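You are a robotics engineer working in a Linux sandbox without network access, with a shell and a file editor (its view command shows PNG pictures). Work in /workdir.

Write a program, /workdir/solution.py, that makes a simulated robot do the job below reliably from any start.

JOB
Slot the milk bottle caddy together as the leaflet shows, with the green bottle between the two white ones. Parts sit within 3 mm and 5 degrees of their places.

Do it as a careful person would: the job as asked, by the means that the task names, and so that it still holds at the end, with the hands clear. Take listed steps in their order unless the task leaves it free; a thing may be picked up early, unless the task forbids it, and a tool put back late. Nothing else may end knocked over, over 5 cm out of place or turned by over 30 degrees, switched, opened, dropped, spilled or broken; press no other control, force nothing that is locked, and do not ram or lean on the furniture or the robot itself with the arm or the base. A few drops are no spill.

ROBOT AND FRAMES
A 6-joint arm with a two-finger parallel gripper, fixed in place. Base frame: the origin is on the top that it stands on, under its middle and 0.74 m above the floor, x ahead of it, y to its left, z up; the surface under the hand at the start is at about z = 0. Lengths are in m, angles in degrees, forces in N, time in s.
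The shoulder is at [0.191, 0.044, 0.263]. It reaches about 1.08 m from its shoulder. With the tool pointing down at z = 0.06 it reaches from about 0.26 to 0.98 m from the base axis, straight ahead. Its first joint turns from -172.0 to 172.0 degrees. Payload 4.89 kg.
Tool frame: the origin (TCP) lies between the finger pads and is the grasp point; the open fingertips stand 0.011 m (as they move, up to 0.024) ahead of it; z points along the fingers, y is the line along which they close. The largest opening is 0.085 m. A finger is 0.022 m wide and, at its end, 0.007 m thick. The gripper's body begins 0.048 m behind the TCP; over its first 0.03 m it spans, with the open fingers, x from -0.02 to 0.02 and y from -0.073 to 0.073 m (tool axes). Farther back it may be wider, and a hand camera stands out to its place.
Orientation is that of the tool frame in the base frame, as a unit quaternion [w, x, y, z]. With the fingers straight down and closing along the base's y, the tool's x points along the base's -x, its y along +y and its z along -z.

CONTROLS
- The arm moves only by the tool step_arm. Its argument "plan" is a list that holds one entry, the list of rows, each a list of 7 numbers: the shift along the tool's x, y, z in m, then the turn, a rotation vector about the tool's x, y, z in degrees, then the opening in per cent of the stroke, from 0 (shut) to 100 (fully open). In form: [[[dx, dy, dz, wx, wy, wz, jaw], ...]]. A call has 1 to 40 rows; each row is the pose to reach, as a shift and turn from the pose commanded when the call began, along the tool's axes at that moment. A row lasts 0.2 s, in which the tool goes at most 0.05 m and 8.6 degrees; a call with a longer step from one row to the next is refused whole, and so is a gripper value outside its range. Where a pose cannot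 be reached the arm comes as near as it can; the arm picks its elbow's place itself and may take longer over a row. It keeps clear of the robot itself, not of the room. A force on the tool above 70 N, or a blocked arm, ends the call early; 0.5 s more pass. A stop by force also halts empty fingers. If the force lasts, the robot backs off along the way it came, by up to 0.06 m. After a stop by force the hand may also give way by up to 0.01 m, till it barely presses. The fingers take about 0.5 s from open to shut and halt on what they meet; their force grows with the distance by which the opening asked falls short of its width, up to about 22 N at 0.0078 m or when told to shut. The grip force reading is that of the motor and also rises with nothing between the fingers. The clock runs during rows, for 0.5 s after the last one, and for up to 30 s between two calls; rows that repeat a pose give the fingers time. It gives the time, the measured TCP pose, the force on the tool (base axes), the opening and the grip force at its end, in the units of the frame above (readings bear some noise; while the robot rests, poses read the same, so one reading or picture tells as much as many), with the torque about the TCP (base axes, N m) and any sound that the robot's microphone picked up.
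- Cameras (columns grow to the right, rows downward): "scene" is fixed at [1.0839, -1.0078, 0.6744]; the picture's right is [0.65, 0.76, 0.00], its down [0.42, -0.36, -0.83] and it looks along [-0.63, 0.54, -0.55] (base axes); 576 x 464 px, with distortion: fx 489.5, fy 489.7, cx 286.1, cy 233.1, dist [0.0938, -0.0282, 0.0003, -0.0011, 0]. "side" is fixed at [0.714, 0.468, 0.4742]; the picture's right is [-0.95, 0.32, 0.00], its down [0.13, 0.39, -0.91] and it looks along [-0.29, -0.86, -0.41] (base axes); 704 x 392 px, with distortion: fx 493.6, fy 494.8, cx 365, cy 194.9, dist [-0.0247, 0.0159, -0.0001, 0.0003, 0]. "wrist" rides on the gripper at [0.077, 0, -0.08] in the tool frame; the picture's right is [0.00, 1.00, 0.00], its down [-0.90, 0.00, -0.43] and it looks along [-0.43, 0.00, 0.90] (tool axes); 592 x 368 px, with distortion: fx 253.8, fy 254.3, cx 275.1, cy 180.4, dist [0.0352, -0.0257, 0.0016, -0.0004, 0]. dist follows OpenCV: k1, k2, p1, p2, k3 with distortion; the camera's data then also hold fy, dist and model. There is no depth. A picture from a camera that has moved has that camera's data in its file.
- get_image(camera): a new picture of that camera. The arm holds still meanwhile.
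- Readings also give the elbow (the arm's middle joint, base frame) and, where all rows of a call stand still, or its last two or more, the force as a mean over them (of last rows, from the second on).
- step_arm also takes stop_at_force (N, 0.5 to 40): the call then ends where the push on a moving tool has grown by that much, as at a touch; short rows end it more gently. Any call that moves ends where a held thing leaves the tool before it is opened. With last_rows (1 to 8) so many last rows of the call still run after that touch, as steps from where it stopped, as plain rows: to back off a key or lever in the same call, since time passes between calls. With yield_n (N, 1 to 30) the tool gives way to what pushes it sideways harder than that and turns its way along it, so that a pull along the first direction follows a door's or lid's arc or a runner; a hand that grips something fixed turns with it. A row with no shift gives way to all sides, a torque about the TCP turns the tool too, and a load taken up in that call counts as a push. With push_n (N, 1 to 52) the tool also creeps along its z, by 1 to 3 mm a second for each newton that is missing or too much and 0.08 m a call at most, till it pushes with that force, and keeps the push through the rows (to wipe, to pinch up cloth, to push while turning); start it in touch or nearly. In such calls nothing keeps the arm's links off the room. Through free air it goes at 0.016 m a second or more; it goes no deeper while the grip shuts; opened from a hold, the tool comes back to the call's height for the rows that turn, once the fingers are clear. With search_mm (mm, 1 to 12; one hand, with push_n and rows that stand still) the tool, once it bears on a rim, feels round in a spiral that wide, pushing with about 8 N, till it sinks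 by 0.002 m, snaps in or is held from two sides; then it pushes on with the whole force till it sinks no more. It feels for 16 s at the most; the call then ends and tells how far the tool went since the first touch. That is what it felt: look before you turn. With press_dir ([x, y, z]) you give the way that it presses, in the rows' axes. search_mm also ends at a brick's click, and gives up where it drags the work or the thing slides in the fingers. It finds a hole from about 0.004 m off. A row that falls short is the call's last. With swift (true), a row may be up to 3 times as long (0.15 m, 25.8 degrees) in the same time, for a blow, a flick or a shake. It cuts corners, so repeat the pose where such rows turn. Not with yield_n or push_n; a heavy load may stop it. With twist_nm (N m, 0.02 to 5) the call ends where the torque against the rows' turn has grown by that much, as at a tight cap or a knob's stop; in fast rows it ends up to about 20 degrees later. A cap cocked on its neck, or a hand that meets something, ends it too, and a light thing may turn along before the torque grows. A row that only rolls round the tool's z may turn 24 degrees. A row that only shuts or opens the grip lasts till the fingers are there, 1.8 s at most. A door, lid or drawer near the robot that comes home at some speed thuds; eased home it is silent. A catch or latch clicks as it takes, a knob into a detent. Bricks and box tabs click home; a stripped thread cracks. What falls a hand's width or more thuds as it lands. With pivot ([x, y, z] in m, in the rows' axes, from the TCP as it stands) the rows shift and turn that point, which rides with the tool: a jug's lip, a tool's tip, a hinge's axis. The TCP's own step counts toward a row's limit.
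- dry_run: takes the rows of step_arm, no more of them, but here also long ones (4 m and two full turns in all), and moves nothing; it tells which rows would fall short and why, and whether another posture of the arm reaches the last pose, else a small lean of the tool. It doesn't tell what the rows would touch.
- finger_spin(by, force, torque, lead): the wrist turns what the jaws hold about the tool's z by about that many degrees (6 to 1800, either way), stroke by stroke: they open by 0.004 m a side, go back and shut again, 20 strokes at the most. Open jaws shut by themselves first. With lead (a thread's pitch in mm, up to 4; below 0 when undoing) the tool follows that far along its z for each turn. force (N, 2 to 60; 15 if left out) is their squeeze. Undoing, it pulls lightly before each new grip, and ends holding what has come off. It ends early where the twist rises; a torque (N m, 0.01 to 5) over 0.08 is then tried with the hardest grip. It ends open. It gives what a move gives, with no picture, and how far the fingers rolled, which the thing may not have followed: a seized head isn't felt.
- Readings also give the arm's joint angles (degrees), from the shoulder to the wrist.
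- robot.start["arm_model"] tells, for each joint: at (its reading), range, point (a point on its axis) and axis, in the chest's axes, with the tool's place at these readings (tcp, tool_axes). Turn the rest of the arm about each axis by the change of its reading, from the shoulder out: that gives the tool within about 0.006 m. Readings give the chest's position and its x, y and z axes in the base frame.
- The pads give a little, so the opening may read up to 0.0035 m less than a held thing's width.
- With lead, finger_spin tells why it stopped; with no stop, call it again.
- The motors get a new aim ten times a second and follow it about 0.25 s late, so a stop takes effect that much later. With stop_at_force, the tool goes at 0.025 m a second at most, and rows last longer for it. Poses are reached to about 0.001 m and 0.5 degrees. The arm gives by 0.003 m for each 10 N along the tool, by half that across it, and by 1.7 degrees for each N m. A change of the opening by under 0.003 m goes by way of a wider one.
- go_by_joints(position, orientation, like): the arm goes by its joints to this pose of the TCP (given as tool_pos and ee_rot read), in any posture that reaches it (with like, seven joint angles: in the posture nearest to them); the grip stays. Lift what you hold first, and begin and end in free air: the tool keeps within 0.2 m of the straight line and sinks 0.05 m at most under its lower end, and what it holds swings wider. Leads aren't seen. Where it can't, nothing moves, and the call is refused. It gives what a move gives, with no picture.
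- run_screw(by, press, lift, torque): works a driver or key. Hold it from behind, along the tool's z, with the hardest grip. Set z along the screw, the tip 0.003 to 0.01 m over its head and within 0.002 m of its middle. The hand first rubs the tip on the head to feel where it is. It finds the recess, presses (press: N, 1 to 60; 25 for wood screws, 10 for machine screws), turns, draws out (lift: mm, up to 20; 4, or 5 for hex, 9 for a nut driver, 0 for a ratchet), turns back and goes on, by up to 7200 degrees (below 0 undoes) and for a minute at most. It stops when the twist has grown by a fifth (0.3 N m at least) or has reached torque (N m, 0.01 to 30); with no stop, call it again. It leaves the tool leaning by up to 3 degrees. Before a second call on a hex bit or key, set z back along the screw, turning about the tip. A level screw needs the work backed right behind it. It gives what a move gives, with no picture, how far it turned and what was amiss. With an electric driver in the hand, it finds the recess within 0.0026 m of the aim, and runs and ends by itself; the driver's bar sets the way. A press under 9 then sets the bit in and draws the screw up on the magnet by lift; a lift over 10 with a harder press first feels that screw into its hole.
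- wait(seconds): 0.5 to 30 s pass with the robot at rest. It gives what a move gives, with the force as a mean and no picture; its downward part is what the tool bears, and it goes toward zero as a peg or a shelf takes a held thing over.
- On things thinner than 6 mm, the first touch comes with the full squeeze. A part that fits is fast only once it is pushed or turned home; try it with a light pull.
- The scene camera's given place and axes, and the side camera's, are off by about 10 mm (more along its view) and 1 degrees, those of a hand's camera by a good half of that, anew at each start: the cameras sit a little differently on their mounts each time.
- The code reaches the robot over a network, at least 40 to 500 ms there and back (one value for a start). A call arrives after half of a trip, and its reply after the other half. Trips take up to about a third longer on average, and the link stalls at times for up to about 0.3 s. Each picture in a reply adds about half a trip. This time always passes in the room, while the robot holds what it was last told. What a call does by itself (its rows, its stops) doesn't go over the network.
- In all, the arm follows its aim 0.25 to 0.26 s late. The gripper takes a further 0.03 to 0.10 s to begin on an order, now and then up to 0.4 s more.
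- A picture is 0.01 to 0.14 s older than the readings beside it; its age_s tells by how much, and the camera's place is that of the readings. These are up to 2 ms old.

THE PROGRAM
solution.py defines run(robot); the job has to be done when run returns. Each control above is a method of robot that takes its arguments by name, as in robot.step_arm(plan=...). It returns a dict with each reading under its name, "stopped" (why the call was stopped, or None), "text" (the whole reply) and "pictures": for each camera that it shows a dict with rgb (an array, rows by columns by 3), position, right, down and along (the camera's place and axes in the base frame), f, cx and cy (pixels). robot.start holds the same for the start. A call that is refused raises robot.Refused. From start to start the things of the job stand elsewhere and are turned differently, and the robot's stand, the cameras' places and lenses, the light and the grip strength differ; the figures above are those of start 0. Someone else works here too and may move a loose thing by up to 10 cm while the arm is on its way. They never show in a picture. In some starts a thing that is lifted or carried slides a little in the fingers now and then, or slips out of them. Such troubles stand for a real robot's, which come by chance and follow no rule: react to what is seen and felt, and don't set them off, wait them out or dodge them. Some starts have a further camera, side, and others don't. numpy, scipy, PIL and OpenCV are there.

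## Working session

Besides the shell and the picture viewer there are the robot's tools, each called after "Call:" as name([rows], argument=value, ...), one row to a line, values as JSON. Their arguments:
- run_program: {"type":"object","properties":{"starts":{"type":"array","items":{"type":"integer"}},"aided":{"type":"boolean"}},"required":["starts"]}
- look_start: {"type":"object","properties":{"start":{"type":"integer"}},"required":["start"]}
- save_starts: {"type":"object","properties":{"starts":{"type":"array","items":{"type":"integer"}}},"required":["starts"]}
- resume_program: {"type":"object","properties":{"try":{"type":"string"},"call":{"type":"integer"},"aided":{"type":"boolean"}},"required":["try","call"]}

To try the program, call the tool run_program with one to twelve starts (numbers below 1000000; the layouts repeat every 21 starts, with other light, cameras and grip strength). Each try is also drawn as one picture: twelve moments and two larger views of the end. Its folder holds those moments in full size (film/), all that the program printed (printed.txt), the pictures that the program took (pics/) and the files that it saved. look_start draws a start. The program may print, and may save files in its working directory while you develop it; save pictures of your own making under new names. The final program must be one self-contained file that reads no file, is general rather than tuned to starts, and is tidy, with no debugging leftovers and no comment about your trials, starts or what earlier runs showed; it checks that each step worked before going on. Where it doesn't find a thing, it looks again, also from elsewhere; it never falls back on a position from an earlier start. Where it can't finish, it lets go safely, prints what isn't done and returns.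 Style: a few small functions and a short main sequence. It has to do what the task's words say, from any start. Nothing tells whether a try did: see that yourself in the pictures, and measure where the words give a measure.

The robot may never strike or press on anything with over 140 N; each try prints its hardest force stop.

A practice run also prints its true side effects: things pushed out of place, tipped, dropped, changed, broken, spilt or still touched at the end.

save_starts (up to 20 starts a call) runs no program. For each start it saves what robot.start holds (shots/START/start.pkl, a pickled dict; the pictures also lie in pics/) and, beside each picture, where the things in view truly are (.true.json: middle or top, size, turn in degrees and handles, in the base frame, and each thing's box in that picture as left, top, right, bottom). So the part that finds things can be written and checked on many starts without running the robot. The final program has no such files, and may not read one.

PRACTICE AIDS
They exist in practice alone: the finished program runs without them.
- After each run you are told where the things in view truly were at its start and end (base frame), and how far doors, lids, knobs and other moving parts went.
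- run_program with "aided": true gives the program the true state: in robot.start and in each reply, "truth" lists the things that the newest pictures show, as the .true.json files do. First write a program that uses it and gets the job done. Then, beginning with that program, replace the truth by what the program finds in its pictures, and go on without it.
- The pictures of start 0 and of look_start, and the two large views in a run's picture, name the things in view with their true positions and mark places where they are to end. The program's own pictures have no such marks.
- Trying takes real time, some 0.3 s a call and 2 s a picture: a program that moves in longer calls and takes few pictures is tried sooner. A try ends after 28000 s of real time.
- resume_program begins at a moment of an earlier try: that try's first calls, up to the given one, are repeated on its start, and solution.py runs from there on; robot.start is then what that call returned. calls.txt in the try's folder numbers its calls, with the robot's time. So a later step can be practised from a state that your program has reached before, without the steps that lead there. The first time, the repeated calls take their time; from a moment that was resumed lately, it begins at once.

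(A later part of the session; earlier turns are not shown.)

```bash
cd /workdir && cat src/g_job.py
```

```text
# ---------------------------------------------------------------- the job

# The leaflet's steps after the floor: the part, its colour and its seats on the floor.
STEPS = [('board', 'walnut', [mm(x, 0, 6) @ turn('z', 90) for x in (-99, 99)]),
         ('rail', 'white', [mm(0, y, 30) for y in (-33.5, 33.5)]),
         ('bottle', 'white', [mm(x, 0, 6) for x in (-60, 60)]),
         ('bottle', 'green', [mm(z=6)]),
         ('handle', 'oak', [mm(z=127)])]
# Heights (mm) over its place at which a part is carried, is lined up, counts as in, and may be let go of to look;
# and the points that must line up.
Entry = namedtuple('Entry', 'hover lined_up seated caught points')
ENTRY = {'board': Entry(40, 16, 4, 7, [(-25, 0, 0), (25, 0, 0)]),
         'rail': Entry(90, 52, 9, 15, [(-99, 0, 20), (99, 0, 20)]),
         'bottle': Entry(85, 19, 5, 8, [(0, 0, 0)]),
         'handle': Entry(55, 34, 6, 12, [(-99, 0, 10), (99, 0, 10)]),
         'lying': Entry(35, 10, 4, 12, [(0, 0, 30)])}
NUDGES = [(0, 0), (0, 0), (1.3, 0), (-1.3, 0), (0, 1.3), (0, -1.3), (2.5, 0), (-2.5, 0), (0, 2.5), (0, -2.5)]
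# Points on the table, with the yaw, lean and distance from which the survey looks at them.
SURVEY = [(0.34, -0.78, 35, 0, 0.42), (0.44, -0.68, 35, 0, 0.42), (0.2, -0.62, 0, 30, 0.5), (0.41, -0.48, 0, 0, 0.42),
          (0.2, -0.42, 0, 30, 0.5), (0.31, -0.28, 0, 0, 0.42), (0.42, -0.16, 0, 0, 0.42), (0.34, -0.02, 0, 0, 0.42)]
# How far (mm, degrees) things may be off: lying on the table, and sliding or swinging between the pads.
LEVEL = np.array([4, 4, 0.3, 0.03, 0.03, 2])
SHIFT = (3, 3, 2, 1, 1, 2)
SLIDE = {'board': (3, 0.4, 3, 0.5, 5, 0.5), 'bottle': (2, 0.4, 3, 1, 3, 0.01),
         'rail': (1, 0.3, 7, 0.3, 0.5, 0.3), 'handle': (1, 0.3, 5, 0.3, 0.5, 0.3)}


def alike_poses(kind, T):
    return [T @ turn('z', yaw) for yaw in range(0, 360, 15 if kind == 'bottle' else 180)]


def misfit(part, T):
    """How far (m) a part is out of a pose, or of one just like it. Seeming a little too low does not count."""
    X = part_balls(part.kind)[:, :3]
    off = np.array([apply(part.T, X) - apply(U, X) for U in alike_poses(part.kind, T)])
    return length(off - np.clip(off, -0.003, 0) * UP).max(1).min()


def around(place):
    return place[0] - 0.2, place[0] + 0.2, place[1] - 0.2, place[1] + 0.2


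def fall(part):
    """The shift that brings a part straight down to the table."""
    return pose(-UP * room(part.balls, []).min())


class Scene:
    """Keeps track of the things on the table and moves the hand among them."""

    def __init__(self, robot):
        self.hand, self.random = Hand(robot), np.random.default_rng(0)
        self.caddy, self.loose, self.blocks, self.views = [], [], [], []
        # Until the leaflet is found, the hand keeps out of the whole back of the table.
        self.leaflets = [Part('leaflet', mm(280, y, 0) @ turn('z', 90) @ turn('x', -30)) for y in (-400, -700)]
        self.held = self.grasp = self.taken_from = None
        self.spots, self.failed = [], []

    @property
    def floor(self):
        return self.caddy[0]

    def things(self, *but):
        return [p for p in self.caddy + self.loose + self.blocks + self.leaflets if p not in but]

    def carried(self, T=np.eye(4)):
        """The held part with the tool at this pose."""
        return self.held and self.held.at(T @ inv(self.grasp.T))

    def check_grip(self):
        if self.held:
            self.held.T = self.hand.T @ inv(self.grasp.T)
            if not self.hand.grips(self.grasp):
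                raise Trouble(f'the {self.held.kind} slipped out of the fingers')

    def move(self, T, step=0.015):
        self.hand.move(T, step)
        self.check_grip()

    def go(self, T):
        for corner in route(self.hand.T, T, self.hand.gap, self.things(self.held), self.carried()):
            self.move(corner, 0.015 if self.held else 0.03)

    def look(self):
        view = self.hand.look()
        self.check_grip()
        view.held = [self.carried(self.hand.T)] if self.held else []
        return view

    def look_from(self, poses):
        """A view from the first of these poses that has room."""
        ease = slack(poses, self.hand.gap, self.things(self.held), self.carried())
        for best in np.argsort(-np.minimum(ease, 1), kind='stable')[:4]:
            with suppress(NoWay):
                self.go(poses[best])
                return self.look()
        raise NoWay('the camera cannot be brought into place')

    def tour(self, stations):
        """A view from each station that the arm can get to. A station is a choice of poses."""
        views = []
        for poses in stations:
            with suppress(NoWay):
                views.append(self.look_from(poses))
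        if not views:
            raise NoWay('the camera cannot be brought into place')
        return views

    def look_around(self, place, yaws, distance):
        """Views of a place from several sides."""
        return self.tour([sight(place, tool(yaw + aside, lean), distance + farther)
                          for asides in ((0, 20, -20, 45, -45), (80, -80, 120, -120))
                          for farther in (0, 0.06) for aside in asides for lean in (20, 5, -15)] for yaw in yaws)

    def look_aside(self, part, hover):
        """A view from beside a pose of the tool, where most of a part shows past the hand and what it holds."""
        lens, heading = self.views[-1], turn('z', arm(hover)[1])

        def shown(T):
            camera = T @ MOUNT @ self.hand.fix
            X = apply(part.T, visible_edges(part, camera[:3, 3])[0])
            u = lens.project(X, camera)
            blocking = self.things(part, self.held) + ([self.carried(T)] if self.held else [])
            hidden = np.any([p.hides(X, camera[:3, 3], 0) for p in blocking], axis=0)
            return (lens.shows(u) & (u[:, 1] < 200) & ~hidden).sum() / length(camera[:3, 3] - part.middle) ** 0.5

        def shown_from_near(T):
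            way = (T - self.hand.T)[:3, 3]
            return shown(T) * np.exp(-(length(way) + 2 * way[2]) / 0.2)

        shifts, worth = product((-70, 0, 70), (-110, -60, 60, 110), (20, 70)), shown
        if fragile(self.held):
            shifts, worth = product(range(-60, 181, 60), range(-180, 181, 60), (-55, -20, 20)), shown_from_near
        poses = [heading @ mm(*shift) @ inv(heading) @ hover for shift in shifts]
        return self.look_from(sorted(poses, key=worth, reverse=True))

    def scan(self):
        """Looks over the whole table, a little differently each time."""
        self.go(pose((0, 0, max(0, 0.32 - self.hand.T[2, 3]))) @ self.hand.T)
        stations = SURVEY + self.random.uniform(-1, 1, (len(SURVEY), 5)) * (0.02, 0.02, 15, 4, 0) * bool(self.views)
        self.views = self.tour([sight((x, y, 0), tool(yaw, lean + more), distance) for more in (0, 8, -8, -16)]
                               for x, y, yaw, lean, distance in stations[::1 if self.hand.T[1, 3] < -0.4 else -1])

    def note_leaflet(self):
        leaflet = find_leaflet(self.views)
        if leaflet:
            self.leaflets = [leaflet]

    def off_leaflet(self, part):
        """False for a guess that can only be the leaflet's print or its edge."""
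        gaps = np.min([leaflet.distance(part.balls[:, :3]) for leaflet in self.leaflets], axis=0)
        return gaps.mean() > 0.012 and (gaps - part.balls[:, 3]).min() > -0.01

    def measure_camera(self):
        """Finds the floor and measures the camera's place on it. False if the views do not agree."""
        self.scan()
        self.hand.white = table_colour(self.views)
        for view in self.views:
            view.adjust(self.hand.fix, self.hand.white)
        self.note_leaflet()
        near = []
        for _ in range(2):
            guessed = resting(self.views, 'floor', 'walnut')
            self.caddy = confirmed(guessed, self.views, self.leaflets, (6, 6, 12, 0.1, 0.1, 2))[:1]
            if not self.caddy:
                return False
            self.floor.T[2, 3] = 0
            if not near:
                near = self.look_around(self.floor.middle, (60, -20, -100, -190), 0.26)
                self.views += near
            self.hand.fix = calibrate(self.floor, self.views, self.leaflets, self.hand.fix, self.hand.white)
            self.note_leaflet()
        return min(agreement([trace(view, self.floor, self.leaflets, 2)]) for view in near) > SEEN

    def survey(self):
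        if not any(self.measure_camera() for _ in range(3)):
            raise Stuck("the caddy's floor was not found")
        missing = []
        for kind, colour, seats in STEPS:
            guessed = filter(self.off_leaflet, resting(self.views, kind, colour))
            found = confirmed(guessed, self.views, self.things())[:len(seats)]
            self.loose += found
            missing += [Part(kind, self.floor.T, colour) for _ in seats[len(found):]]
        for part in missing:
            self.loose.append(part.at(self.search(part)))
        self.blocks = [Part('blocks', p.T) for p in self.loose if p.kind == 'rail']
        self.spots = [p.middle * (1, 1, 0) + 0.003 * UP for p in self.loose if p.kind in ('board', 'bottle')]

    def sweeps(self, place):
        """Ever wider looks for a thing: views of the area round its last place, then of the whole table."""
        yaws = self.random.uniform(-20, 20) + np.array([60, 0, -60])
        yield self.look_around(np.r_[place[:2], 0.03], yaws, 0.33), around(place)
        for _ in range(2):
            self.scan()
            yield self.views, TABLE

    def search(self, part, hints=()):
        """The pose of a part that may not be where it was thought to be."""
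        for views, area in self.sweeps(part.middle):
            guessed = filter(self.off_leaflet, resting(views, part.kind, part.colour, area, rests=2, supports=(2, 18)))
            found = confirmed([*map(part.at, hints), *guessed], views, self.things(part), (5, 5, 6, 5, 5, 3))
            if found:
                return found[0].T
        raise Stuck(f'a {part.colour} {part.kind} was not found')

    def refit(self, part, views, spread):
        motion, score = fit([part], views, self.things(part), spread)
        if score > SEEN:
            part.T = motion @ part.T
        return score > SEEN

    def fit_caddy(self, views, spread, guess=np.eye(4)):
        """How well the floor and its end boards agree with the views, and their motion from a guessed one on."""
        caddy = [p.at(guess @ p.T) for p in self.caddy]
        frame, rest = caddy[:3], caddy[3:] + self.things(self.held, *self.caddy)
        motion, score = fit(frame, views, rest, spread)
        return score, motion @ guess

    def refit_caddy(self, views, spread=LEVEL, guess=np.eye(4)):
        score, motion = self.fit_caddy(views, spread, guess)
        for part in self.caddy if score > SEEN else []:
            part.T = motion @ part.T
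        return score

    def find_caddy(self):
        """Looks whether the caddy has been moved, and where to."""
        floor = self.floor
        for views, _ in self.sweeps(floor.middle):
            guessed = [min(alike_poses('floor', p.T), key=lambda T: length(rotvec(inv(T) @ floor.T)))
                       for p in resting(views, 'floor', 'walnut', around(floor.middle), supports=(0,))]
            motions = [T @ mm(x) @ inv(floor.T) for T in [floor.T] + guessed for x in (0, -60, 60)]
            best = max(motions, key=lambda motion: self.fit_caddy(views, 2 * LEVEL, motion)[0])
            if self.refit_caddy(views, 2 * LEVEL, best) > SEEN:
                return
        raise Stuck('the caddy was not found')

    def refit_held(self, view, spread, swings=(0,)):
        """Measures how the part sits between the pads, where it can slide, and swing by about these angles."""
        closing, up = self.hand.T[:3, 1], away(self.hand.T)
        frame = pose((self.hand.T @ mm(z=12))[:3, 3], np.array([np.cross(closing, up), closing, up]).T)
        view, best, start = copy(view), SEEN, self.held.T
        view.held = []
        for swing in swings:
            part = self.held.at(frame @ turn('y', swing) @ inv(frame) @ start)
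            motion, score = fit([part], [view], self.things(self.held), spread, frame, reach=16)
            if score > best:
                best, self.held.T = score, motion @ part.T
        self.grasp = self.grasp._replace(T=inv(self.held.T) @ self.hand.T)

    def gone(self, part, views):
        """Whether the views should show a part and do not."""
        others = self.things(part)
        return exposure(part, views, others) > 60 and fit([part], views, others, SHIFT)[1] < SEEN / 2


class Job(Scene):
    """Moves the parts."""

    def stages(self, part, spare):
        """Poses in which a part may be put down to be taken in another grasp, with their costs."""
        floor, others = self.floor.T, self.things(part, self.floor)
        if part.kind == 'bottle':
            return [(length(spot - part.middle), T)
                    for spot in self.free_spots(part)[:3] for T in alike_poses('bottle', pose(spot))]
        if part.kind != 'board':
            across = RESTS[part.kind][1][0] @ inv(MIDDLE[part.kind])
            return [(0, floor @ mm(10, 0, 152) @ turn('z', yaw) @ across) for yaw in (0, 180)]
        lying = [(abs(x) / 250, floor @ mm(x, 0, 24) @ turn('z', yaw) @ FLAT @ mm(z=-55))
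                 for x in (0, -50, 50) for yaw in range(0, 360, 30)]
        return ([(cost, T) for cost, T in lying if room(part.at(T).balls, others).min() > 0.015]
                + [(0.5, T) for seat in spare for T in alike_poses('board', floor @ seat)])

    def free_spots(self, part):
        """The level places that boards and bottles have left, the roomiest first."""
        def width(spot):
            return min(p.distance(spot[None] + 0.03 * UP)[0] for p in self.things(part))
        return sorted((spot for spot in self.spots if width(spot) > 0.04), key=width, reverse=True)

    def plan(self, part, seat, spare):
        goals = alike_poses(part.kind, self.floor.T @ seat)
        return Planner(part, self.things(part), self.failed).way(goals, self.stages(part, spare))

    def approach(self, part, grasp):
        """Brings the open hand to a part and measures where the part and its neighbours are."""
        self.hand.open(grasp.width + 0.016)
        hover = backed(part.T @ grasp.T, 45)
        if hover[2, 2] < -0.3:
            views = [self.look_aside(part, hover), self.look_from([hover])]
        else:
            views = self.look_around(part.middle, (30, -30), 0.2)
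        for other in self.loose:
            if other is not part and length(other.middle - part.middle) < 0.2 and self.gone(other, views):
                before, other.T = other.T, self.search(other, [other.T])
                if misfit(other, before) > 0.01:
                    raise Trouble(f'a {other.kind} nearby has been moved')
        if not self.refit(part, views, SHIFT) or agreement([trace(views[-1], part, self.things(part), 2)]) < 0.7 * SEEN:
            raise Trouble(f'the {part.kind} is not where it was')
        if length((hover - self.hand.T)[:3, 3]) > 0.01:
            self.go(hover)

    def pick(self, part, grasp):
        self.approach(part, grasp)
        hand, T = self.hand, part.T @ grasp.T
        hand.settle(backed(T, 22 if T[2, 2] < -0.3 else 42), np.array([(0, 0, 0.02)]), away(T))
        hand.feel(pose(away(T) * -hand.over(T, away(T)) / 1000), 4)
        if hand.over(T, away(T)) < 7:
            hand.open(0)
        if not hand.grips(grasp):
            raise Trouble(f'the fingers did not get round the {part.kind}')
        offset = inv(hand.T) @ T
        centring = twist(np.r_[offset[:3, 3], rotvec(offset)] * (0, 1, 0, 1, 0, 1))
        self.held, self.grasp, self.taken_from = part, grasp._replace(T=inv(part.T) @ hand.T @ centring), part.T
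        if swings(part, T):
            self.move(mm(z=90) @ hand.T, 0.008)
            self.refit_held(self.look(), SLIDE['bottle'], range(-60, 61, 6))
        else:
            self.refit_held(self.look(), (1.5, 0.3, 0.3, 0.2, 0.3, 0.3))
            self.move(mm(z=30) @ hand.T, 0.008)

    def hover_over(self, goals, height):
        """Carries the held part over the best of these poses on the floor, and checks where the floor is."""
        planner = Planner(self.held, self.things(self.held), self.failed)
        T = planner.best_goal(self.grasp, [self.floor.T @ S for S in goals], self.hand.T)
        goal, hover = inv(self.floor.T) @ T, mm(z=height) @ T @ self.grasp.T
        views = [self.look_aside(self.floor, hover)]
        if self.fit_caddy(views, LEVEL)[0] > SEEN / 2:
            views.append(self.look_from([hover]))
            self.refit_held(views[1], SLIDE[self.held.kind])
        if len(views) < 2 or self.refit_caddy(views) < 0.7 * SEEN:
            raise Trouble('the caddy is not where it was')
        return goal

    def lower(self, goal, entry):
        """Lines the held part up and lowers it; where it lands on a rim, tries again a little aside."""
        hand, part = self.hand, self.held
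        for attempt, nudge in enumerate(NUDGES):
            self.move(mm(z=entry.lined_up) @ self.floor.T @ goal @ self.grasp.T, 0.008)
            view = self.look()
            self.refit_held(view, SLIDE[part.kind])
            if self.refit_caddy([view], LEVEL / 4) < SEEN / 3:
                raise Trouble('the caddy is not where it was')
            T = self.floor.T @ mm(*nudge) @ goal @ self.grasp.T
            hand.settle(mm(z=entry.lined_up) @ T, apply(inv(self.grasp.T), np.divide(entry.points, 1000)))
            hand.feel(mm(z=-hand.over(T) - 7), 8)
            self.check_grip()
            if hand.over(T) < (entry.caught if attempt else entry.seated):
                return
            hand.rise(entry.lined_up - hand.over(T))
        self.failed.append(T)
        raise Trouble(f'the {part.kind} does not go in')

    def release(self):
        """Opens the hand and takes it clear."""
        self.held = None
        self.hand.open(max(self.hand.gap + 0.012, self.hand.opening))
        with suppress(NoWay):
            self.hand.move(backed(self.hand.T, 45), 0.008)

    def place(self, part, goals):
        """Puts the held part into the best of these poses on the floor."""
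        lying = abs(goals[0][2, 2]) < 0.5
        entry = ENTRY['lying' if lying else part.kind]
        goal = self.hover_over(goals, entry.hover)
        self.lower(goal, entry)
        part.T = self.floor.T @ goal
        self.release()
        if not lying:
            views = [self.look(), self.look_aside(part, self.hand.T)]
            self.refit_caddy(views)
            part.T = self.floor.T @ goal
            if not self.refit(part, views, (1.5, 1.5, 6, 2, 2, 1)):
                raise Trouble(f'the {part.kind} is not seen in its seat')

    def set_down(self, T):
        """Brings the held part to rest in this pose."""
        self.go(mm(z=35) @ T @ self.grasp.T)
        self.refit_held(self.look(), SLIDE[self.held.kind])
        self.hand.settle(mm(z=20) @ T @ self.grasp.T, np.zeros((1, 3)))
        self.hand.feel(mm(z=-30), 5)
        self.check_grip()

    def put_back(self, part):
        """Brings the held part to rest where it came from, else on a free spot, else on what is below it."""
        spare = [pose(spot - part.middle * (1, 1, 0)) @ fall(part) @ part.T for spot in self.free_spots(part)]
        for T in [self.taken_from] + spare:
            with suppress(NoWay):
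                self.set_down(T)
                return
        self.hand.feel(fall(part), 5)
        self.check_grip()

    def let_go(self):
        """Frees the hand safely. What it has lost is taken to have fallen straight down."""
        if self.held and self.hand.grips(self.grasp):
            self.put_back(self.held)
        elif self.held:
            self.held.T = fall(self.held) @ self.held.T
        self.release()

    def make_room(self):
        """Pushes the leaflet back a little while it rests on the floor or stands right against it."""
        leaflet = self.leaflets[0]
        back = unit(leaflet.T[:3, 1] * (1, 1, 0))
        corners = apply(self.floor.T, np.array(list(product((-0.12, 0.12), (-0.047, 0.047), (0.018,)))))
        overlap = apply(inv(leaflet.T), corners)[:, 1].max() / (leaflet.T[:3, 1] @ back)
        if len(self.leaflets) > 1 or overlap < -0.005:
            return
        tips = apply(leaflet.T, np.array([0, 0, 0.06])) - 0.036 * back
        self.hand.open(0)
        self.go(pose(tips + tip(0) * UP) @ tool(np.degrees(np.arctan2(back[1], back[0])), 0))
        self.hand.feel(pose(back * (0.025 + min(overlap + 0.014, 0.04))), 12)
        self.hand.move(pose(0.04 * UP - 0.06 * back) @ self.hand.T)
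        self.scan()
        self.note_leaflet()

    def drag(self, part):
        """Draws a fallen part into the open with the shut fingers."""
        if not self.refit(part, self.look_around(part.middle, (30, -30), 0.25), SHIFT):
            raise Trouble(f'the {part.kind} is not where it was')
        T, shift = Planner(part, self.things(part), self.failed).best_drag(self.random)
        self.hand.open(0)
        self.go(mm(z=25) @ T)
        self.hand.feel(mm(z=-40), 5)
        self.hand.move(shift @ self.hand.T, 0.004)
        self.hand.rise(25)
        part.T, self.failed = shift @ part.T, []

    def transfer(self, part, seat, spare):
        """Makes the next move of a part on the way to its seat."""
        way = self.plan(part, seat, spare)
        misses = sum(part.distance(T[None, :3, 3])[0] < 0.03 for T in self.failed)
        if part.lying and part.middle[2] < 0.045 and (way.cost == np.inf or misses > 2):
            self.drag(part)
            raise Trouble(f'the {part.kind} had to be drawn into the open')
        if way.cost == np.inf:
            raise Stuck(f'the hand has no room to move the {part.colour} {part.kind}')
        tried = part.T @ way.grasp.T
        try:
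            self.pick(part, way.grasp)
            if way.stage is None:
                self.place(part, alike_poses(part.kind, seat))
            elif part.kind == 'bottle':
                self.set_down(way.stage)
                self.release()
            else:
                self.place(part, [inv(self.floor.T) @ way.stage])
        except Trouble:
            self.failed.append(tried)
            raise

    def assemble(self, kind, colour, seats):
        """Puts one part into the seat that is hardest to get at, and returns the seats that are left."""
        part = min((p for p in self.loose if (p.kind, p.colour) == (kind, colour)),
                   key=lambda p: length(p.middle - self.floor.middle))
        seat = max(seats, key=lambda seat: self.plan(part, seat, [S for S in seats if S is not seat]).cost)
        spare, lost = [S for S in seats if S is not seat], False
        for _ in range(16):
            try:
                if lost:
                    self.let_go()
                    self.find_caddy()
                    part.T, lost = self.search(part, [before] + [self.floor.T @ S for S in seats]), False
                else:
                    before = part.T
                    self.transfer(part, seat, spare)
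            except Trouble as why:
                print(f'Trying again: {why}.')
                lost = True
            if not lost and misfit(part, self.floor.T @ seat) < 0.0028:
                part.T = self.floor.T @ seat
                self.loose.remove(part)
                self.caddy.append(part)
                return spare
        raise Stuck(f'the {colour} {kind} did not go into its seat')

    def check(self):
        """Looks at the finished caddy from side after side until every part has been seen in its seat."""
        def seated(part):
            motion, score = fit([part], views, self.things(part), (1.5, 1.5, 4, 1, 1, 0.01))
            return score > SEEN and misfit(part.at(motion @ part.T), part.T) < 0.004

        heading, unseen = np.degrees(rotvec(self.floor.T)[2]), self.caddy[1:]
        for sides in ((70, -110), (0, 180), (125, -55)):
            views = self.look_around(self.floor.T[:3, 3] + 0.07 * UP, heading + np.array(sides), 0.3)
            self.refit_caddy(views)
            unseen = [part for part in unseen if not seated(part)]
            if not unseen:
                return
        raise Stuck('not seen in its seat: ' + ', '.join(f'{p.colour} {p.kind}' for p in unseen))

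    def give_up(self, why):
        for _ in range(3):
            with suppress(Trouble, self.hand.robot.Refused):
                self.let_go()
                break
        left = [f'{colour} {kind}' for kind, colour, seats in STEPS for _ in seats][len(self.caddy[1:]):]
        print(f'Not finished: {why}. Parts not put in:', ', '.join(left) or 'none')


def run(robot):
    job = Job(robot)
    try:
        job.survey()
        job.make_room()
        for kind, colour, seats in STEPS:
            while seats:
                seats = job.assemble(kind, colour, seats)
        job.check()
        print('The caddy is together.')
    except (Stuck, Trouble, robot.Refused) as why:
        job.give_up(why)
```

```bash
cd /workdir && cat src/e_ways.py src/f_hand.py
```

```text
# ---------------------------------------------------------------- ways for the arm

SHOULDER = np.array([0.06, 0, 0.263])
STAND = Part('stand', np.eye(4))
HUBS = [(0.45, -0.25, 0.32), (0.45, -0.45, 0.28), (0.36, -0.58, 0.32)]  # where the arm turns the hand with ease
Grasp = namedtuple('Grasp', 'T width cost')
Way = namedtuple('Way', 'cost grasp stage')


class Trouble(Exception):
    """A step went wrong and may be tried again."""


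class NoWay(Trouble):
    """The arm cannot get to a pose."""


class Stuck(Exception):
    """The job cannot be finished."""


def tool(yaw, lean):
    """The fingers pointing down; a positive lean raises the camera's side."""
    return turn('z', yaw) @ turn('y', 180 + lean)


def away(T):
    """The way that the open hand leaves a part: as near to upward as the pads allow."""
    closing = T[:3, 1]
    return -T[:3, 2] if abs(closing[2]) > 0.9 else unit(UP - closing[2] * closing)


def backed(T, distance):
    return pose(away(T) * distance / 1000) @ T


def sight(target, R, distance):
    """The tool's pose, turned about as R is, that shows a point in the middle of the camera's free view."""
    return pose(target) @ R @ pose((0, 0, -distance)) @ turn('y', 10) @ pose(-MOUNT[:3, 3])


def arm(T):
    """Wrist and forearm as balls, the hand's heading unwound, and the margin to the joints' limits."""
    z = T[:3, 2]
    wrist = T[:3, 3] - 0.242 * z - SHOULDER
    first = np.arctan2(wrist[1], wrist[0]) - np.arcsin(min(1, 0.134 / np.hypot(*wrist[:2])))
    across = np.array([-np.sin(first), np.cos(first), 0])
    back = unit(np.cross(across, z))
    bend = wrist + 0.1 * back
    fore = bend - 0.127 * across
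    reach = length(fore)
    along = (0.425 ** 2 - 0.392 ** 2 + reach ** 2) / (2 * reach)
    elbow = (along * fore + np.sqrt(max(0, 0.425 ** 2 - along ** 2)) * np.cross(fore, across)) / reach
    links = np.vstack([np.linspace(wrist - 0.015 * back, bend + 0.015 * back, 4),
                       np.linspace(bend, fore - 0.02 * across, 4), np.linspace(fore, elbow, 8)]) + SHOULDER
    last = -np.degrees(np.arctan2(back @ T[:3, 1], back @ T[:3, 0]))
    rough = np.degrees(first) - last
    heading = rough + (np.degrees(np.arctan2(-T[0, 1] - T[1, 0], T[1, 1] - T[0, 0])) - rough + 180) % 360 - 180
    upper = np.linspace(SHOULDER, SHOULDER + elbow, 8) + 0.138 * across
    camera = apply(T, MOUNT[:3, 3])
    apart = min(length(upper - T[:3, 3]).min() - 0.16, length(upper - camera).min() - 0.11, reach - 0.165)
    margin = min((173 - abs(last)) / 10, (0.816 - reach) / 0.018, (0.94 - abs(across @ z)) / 0.1, apart / 0.04)
    return np.c_[links, np.full(len(links), 0.043)], heading, margin


def slack(poses, gap, parts, held=None, gripping=False):
    """For each pose, the clearance as a share of what is wanted: 1 is ample, 0 touches."""
    hand, balls, margins = hand_balls(round(max(gap, 0), 3)), [], []
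    finger = (hand[:, 3] < 0.0085) & gripping
    if held:
        hand = np.vstack([hand, moved(held.T, part_balls(held.kind))])
        finger = np.r_[finger, np.zeros(len(hand) - len(finger), bool)]
    for T in poses:
        links, _, margin = arm(T)
        balls.append(np.vstack([moved(T, hand) + np.outer(finger, (0, 0, 0.003, 0)), links]))
        margins.append(margin)
    wanted = np.r_[np.where(finger, 0.004, 0.015), np.full(len(links), 0.04)]
    return np.minimum(margins, (room(np.vstack(balls), parts + [STAND]).reshape(len(poses), -1) / wanted).min(1))


def blend(A, B):
    """The poses from A (0) to B (1), turning the way that the last joint can, and the angle between them."""
    a, b = arm(A)[1], arm(B)[1]
    start, end = turn('z', -a) @ pose(R=A[:3, :3]), turn('z', -b) @ pose(R=B[:3, :3])
    tilt = np.r_[0, 0, 0, rotvec(inv(start) @ end)]

    def at(s):
        return pose(A[:3, 3] + s * (B - A)[:3, 3]) @ turn('z', a + s * (b - a)) @ start @ twist(s * tilt)
    return at, abs(b - a) + np.degrees(length(tilt))


def between(A, B, step, degrees):
    at, angle = blend(A, B)
    count = int(max(length((B - A)[:3, 3]) / step, angle / degrees)) + 1
    return [at((i + 1) / count) for i in range(count)]


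def fragile(part):
    """Whether a part is to be carried as low as can be."""
    return part is not None and part.kind == 'bottle'


def waypoints(A, B):
    """Poses by way of which the tool might go from A to B."""
    at, rng, low = blend(A, B)[0], np.random.default_rng(0), min(A[2, 3], B[2, 3])
    poses = [mm(z=z) @ T for T in (A, B) for z in (25, 60, 110, 170)]
    poses += [pose(hub, T[:3, :3]) for T in (A, B) for hub in HUBS]
    poses += [pose((*T[:2, 3], low), T[:3, :3]) for T in map(at, np.linspace(0.2, 1, 9))]
    for s, r, inward, up in rng.uniform((0, -0.3, -0.08, 0), (1, 1.3, 0.2, 0.2), (60, 4)):
        p = at(s)[:3, 3]
        poses.append(pose(p - inward * unit(p * (1, 1, 0)) + (0, 0, up), at(np.clip(r, 0, 1))[:3, :3]))
    return poses


def route(A, B, gap, parts, held):
    """The corners of a short way from A to B that keeps clear of the parts."""
    corners = waypoints(A, B)
    corners = [A, B] + [T for T, s in zip(corners, slack(corners, gap, parts, held)) if s > 0.5]
    first, last = slack([A, B], gap, parts, held)
    least = min(0.15, first - 0.02, max(0, last - 0.02))
    places = np.array([np.r_[T[:3, 3], 0.003 * arm(T)[1], 0.17 * T[:3, 2]] for T in corners])
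    cost, checked = length(places[:, None] - places) + 0.05, set()
    if fragile(held):
        height = places[:, 2] - places[:, 2].min()
        cost += 8 * (height[:, None] + height) * length(places[:, None, :2] - places[:, :2])
    for _ in range(400):
        total, before = dijkstra(cost, indices=0, return_predecessors=True)
        way = [1]
        while way[0]:
            way.insert(0, before[way[0]])
        legs = set(zip(way, way[1:])) - checked
        if not legs:
            break
        for i, j in legs:
            s = slack(between(corners[i], corners[j], 0.015, 4), gap, parts, held)
            cost[i, j] += 0.5 * (np.maximum(1 - s, 0) ** 2).sum() + 1000 * (s.min() < least)
        checked |= legs
    if legs or total[1] > 1000:
        raise NoWay('the arm has no clear way')
    return [corners[i] for i in way[1:]]


@lru_cache(None)
def grasps(kind):
    """The ways to hold a part, with the tool's pose in the part's frame."""
    def grasp(tips, yaw, lean, width, cost, past=0):
        return Grasp(tips @ tool(yaw, lean) @ mm(z=past - 1000 * tip(width / 1000)), width / 1000, cost)

    def flatwise(x, z, thickness, lean):
        """Places for the fingertips, coming at either face, that keep just off what the part lies on."""
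        y = 1.5 - thickness / 2 + 11 * np.sin(np.radians(abs(lean) % 90))
        return [turn('z', face) @ mm(x, y, z) @ turn('x', -90) for face in (0, 180)]

    if kind == 'board':
        return [grasp(tips, -90, lean, 36, abs(lean) / 500)
                for lean in (0, -20, 15, 45, 90, -35, 7) for tips in flatwise(0, 113, 12, lean)]
    if kind == 'bottle':
        return [grasp(mm(z=z), yaw, lean, width, abs(lean) / 150, past=10) for yaw in range(0, 360, 15)
                for z, width, leans in ((93.5, 35, (0, 15, 30, 45, 60, 90, -45)), (46, 50, (45, 60, 90, -45, -60)))
                for lean in leans]
    thickness, height, depths = (8, 40, (7, 20)) if kind == 'rail' else (12, 22, (3.5,))
    return [g for x, yaw in product((0, -25, 25), (0, 180)) for g in (
        *(grasp(mm(x, 0, z + lean / 5), yaw, lean, thickness, (abs(x) + abs(lean - 12)) / 75 + z / 40)
          for lean in (12, 0, 25, 40) for z in depths),
        *(grasp(tips, yaw, lean, height, (abs(x) + abs(lean)) / 75)
          for lean in (0, 12, -12) for tips in flatwise(x, height / 2, thickness, lean)))]


def swings(part, T):
    """Whether a part is heavy enough, and held far enough from its middle, to swing when the tool lifts it."""
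    return part.kind == 'bottle' and length((T[:3, 3] - part.middle)[:2]) > 0.035


class Planner:
    """Rates ways to move a part among the other things, shunning poses of the tool that have failed."""

    def __init__(self, part, others, failed):
        self.part, self.others, self.failed, self.rated = part, others, failed, {}

    def strain(self, place, grasp):
        """0 where the hand is at ease holding the part in this pose and leaving it; infinite where it has no room."""
        T = place @ grasp.T
        key = (T.round(4) + 0.0).tobytes()
        if key not in self.rated:
            tilt, roll = T[2, 2], abs(T[2, 1])
            usable = tilt < 0.1 and (roll < 0.5 or place[2, 2] < 0.5)
            ease = slack([T, backed(T, 40)], grasp.width + 0.016, self.others, gripping=True).min() if usable else 0
            failures = sum(length((T - F)[:3, 3]) < 0.015 and length(rotvec(inv(F) @ T)) < 0.15 for F in self.failed)
            awkward = 2.5 * ramp(tilt, -0.68, -0.3) + roll + 3 * swings(self.part.at(place), T) + 0.7 * failures
            self.rated[key] = max(0, 1 / ease - 1) + awkward if ease > 0.05 else np.inf
        return self.rated[key]

    def best_goal(self, grasp, goals, hand):
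        """The best goal for the part in this grasp, from this pose of the hand."""
        costs = [self.strain(T, grasp) + abs(arm(T @ grasp.T)[1] - arm(hand)[1]) / 2000 for T in goals]
        if min(costs) == np.inf:
            raise NoWay(f'the hand has no room to put the {self.part.kind} down')
        return goals[np.argmin(costs)]

    def best_drag(self, random):
        """The tool's pose with its shut fingers on top of the part, and a shift that gives the part more room."""
        part, balls = self.part, self.part.balls

        def openness(shift):
            X = np.vstack([apply(pose(share * shift[:3, 3]), balls[:, :3]) for share in (0.3, 1)])
            gaps = np.min([p.distance(X) for p in self.others + [STAND]] + [TABLE[1] - 0.06 - X[:, 0]], axis=0)
            return -np.exp(-gaps / 0.015).mean() + random.uniform(0, 0.02)

        shift = max((turn('z', a) @ mm(45) @ turn('z', -a) for a in range(0, 360, 30)), key=openness)
        near = balls[np.argsort(length(balls[:, :3] - part.middle))[:5]]
        poses = [pose(ball[:3] + ball[3] * UP) @ tool(yaw, lean) @ pose((0, 0, -tip(0)))
                 for lean in (0, 20, 40) for ball in near for yaw in range(0, 360, 30)]
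        ease = np.minimum(slack(poses, 0, self.others), slack([shift @ T for T in poses], 0, self.others))
        if ease.max() < 0.1:
            raise Stuck(f'the hand cannot get at the {part.colour} {part.kind}')
        return poses[np.minimum(ease, 0.5).argmax()], shift

    def way(self, goals, stages):
        """The cost of the best way to a goal, its first grasp, and its first stage if it has one."""
        holds, poses = grasps(self.part.kind), [self.part.T] + goals + [T for _, T in stages]
        strain = np.array([[self.strain(T, grasp) for grasp in holds] for T in poses])
        moves = strain[:, None] + strain + [grasp.cost + 1 for grasp in holds]
        if self.part.kind == 'bottle' and self.part.lying:
            moves[0, 1:1 + len(goals)] = np.inf
        extra = [0] * (1 + len(goals)) + [cost for cost, _ in stages]
        total, before = dijkstra(moves.min(-1) + extra, indices=0, return_predecessors=True)
        first = last = 1 + total[1:1 + len(goals)].argmin()
        while before[first] > 0:
            first = before[first]
        return Way(total[last], holds[moves[0, first].argmin()], poses[first] if first > len(goals) else None)


# ---------------------------------------------------------------- the hand

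class Hand:
    def __init__(self, robot):
        self.robot, self.reply, self.opening = robot, robot.start, 0.085
        self.bias, self.fix, self.white = np.eye(4), np.eye(4), None

    @property
    def T(self):
        w, x, y, z = self.reply['ee_rot']
        return pose(self.reply['tool_pos'], Rotation.from_quat([x, y, z, w]).as_matrix()) @ self.bias

    @property
    def gap(self):
        return self.reply['finger_gap']

    def look(self):
        """A new view. The camera's given place also corrects the reading of the tool's pose."""
        view = View(self.robot.get_image(camera='wrist')['pictures']['wrist'], self.gap, self.fix, self.white)
        self.bias = self.bias @ inv(self.T) @ view.given @ inv(MOUNT)
        return view

    def follow(self, path, **options):
        """Moves through the poses. Returns why it was stopped, if it was."""
        while path:
            steps = [inv(self.T) @ T for T in path[:40]]
            rows = [[*S[:3, 3].tolist(), *np.degrees(rotvec(S)).tolist(), self.opening / 0.00085] for S in steps]
            rows = list(takewhile(lambda row: length(row[3:6]) < 150, rows))
            self.reply, path = self.robot.step_arm(plan=[rows], **options), path[len(rows):]
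            if self.reply['stopped']:
                return self.reply['stopped']
        return None

    def move(self, T, step=0.015):
        stopped = self.follow(between(self.T, T, step, 6))
        if stopped:
            raise Trouble(stopped)
        if length((T - self.T)[:3, 3]) > 0.01:
            raise NoWay('the arm fell short')

    def rise(self, height):
        self.move(mm(z=height) @ self.T, 0.008)

    def feel(self, shift, force):
        """Shifts slowly until something resists."""
        self.follow(between(self.T, shift @ self.T, 0.002, 1), stop_at_force=force)

    def over(self, T, up=UP):
        """How far (mm) the tool is above a pose."""
        return 1000 * (self.T - T)[:3, 3] @ up

    def settle(self, T, points, up=UP):
        """Goes to a pose and trims it until these points, which ride with the tool, are right over their places."""
        self.move(T, 0.008)
        for tolerance in np.linspace(0.0004, 0.0008, 8):
            miss = (apply(T, points) - apply(self.T, points)) @ (np.eye(3) - np.outer(up, up))
            if length(miss).max() < tolerance:
                break
            self.move(T if length(miss - miss.mean(0)).max() > 0.0004 else pose(miss.mean(0)) @ self.T)

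    def open(self, opening):
        self.opening = min(opening, 0.085)
        self.follow([self.T] * 2)

    def grips(self, grasp):
        return self.opening == 0 and abs(self.gap - grasp.width) < 0.004
```

Call:
resume_program(try="024_start42", call=221, aided=true)

```text
start 42: the program ran to its end; ended at 507 s after 3 calls; force stops 0; side effects: caddy rail0 is still touched; picture: runs/025_start42/film.png
truly, at the start (base frame, m): caddy floor middle [0.384, -0.414, 0.009], turned -154.0 degrees; caddy end board middle [0.348, -0.824, 0.01], turned 97.0 degrees; caddy side rail middle [0.394, -0.074, 0.024], turned -178.0 degrees; caddy end board middle [0.333, -0.697, 0.01], turned 97.0 degrees; caddy side rail middle [0.397, -0.015, 0.024], turned -178.0 degrees; caddy handle middle [0.386, -0.137, 0.015], turned -180.0 degrees; white milk bottle middle [0.485, -0.657, 0.054], turned -173.0 degrees; green milk bottle middle [0.507, -0.839, 0.054], turned 164.0 degrees; white milk bottle middle [0.495, -0.742, 0.054], turned -173.0 degrees; caddy leaflet middle [0.176, -0.439, 0.143], turned 98.0 degrees; caddy board tray middle [0.403, -0.757, 0.007], turned 98.0 degrees
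truly, at the end (base frame, m): caddy floor middle [0.384, -0.414, 0.009], turned -154.0 degrees; caddy end board middle [0.473, -0.371, 0.079], turned 116.0 degrees; caddy side rail middle [0.352, -0.307, 0.004], turned -156.0 degrees; caddy end board middle [0.295, -0.457, 0.079], turned 116.0 degrees; caddy side rail middle [0.397, -0.015, 0.024], turned -178.0 degrees; caddy handle middle [0.386, -0.137, 0.015], turned -179.0 degrees; white milk bottle middle [0.485, -0.657, 0.054], turned -173.0 degrees; green milk bottle middle [0.507, -0.839, 0.054], turned 164.0 degrees; white milk bottle middle [0.495, -0.742, 0.054], turned -173.0 degrees; caddy leaflet middle [0.132, -0.432, 0.133], turned 105.0 degrees; caddy rail tray middle [0.404, -0.054, 0.009], turned 92.0 degrees
[0.3506, -0.3445, 0.0318] [0.0, -1.2, 0.6] [ 0.    0.01 -1.  ]
[([0.384, -0.414, 0.009], -154.0, 0), ([0.353, -0.35, 0.004], -156.0, 90), ([0.397, -0.015, 0.024], -178.0, 0)]
[0.3507, -0.3006, 0.0319] [-0.9, -3.2, 7.6] None
t: 506.1
tool_pos: [0.3507, -0.3006, 0.0319]
ee_rot: [0.001, 0.003, 1.0, -0.001]
ft_force: [-0.9, -3.2, 7.6]
wrist_torque: [-0.1, 0.03, 0.01]
finger_gap: 0.0
grasp_force: 16.1
joint angles: [-64.7, 25.0, 0.0, 137.8, 162.9, 90.0, -64.4]
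elbow: [0.143, -0.1615, 0.6459]
joints allow a turn about the to
[([0.384, -0.414, 0.009], -154.0, 0), ([0.352, -0.307, 0.004], -156.0, 90), ([0.397, -0.015, 0.024], -178.0, 0)]
```

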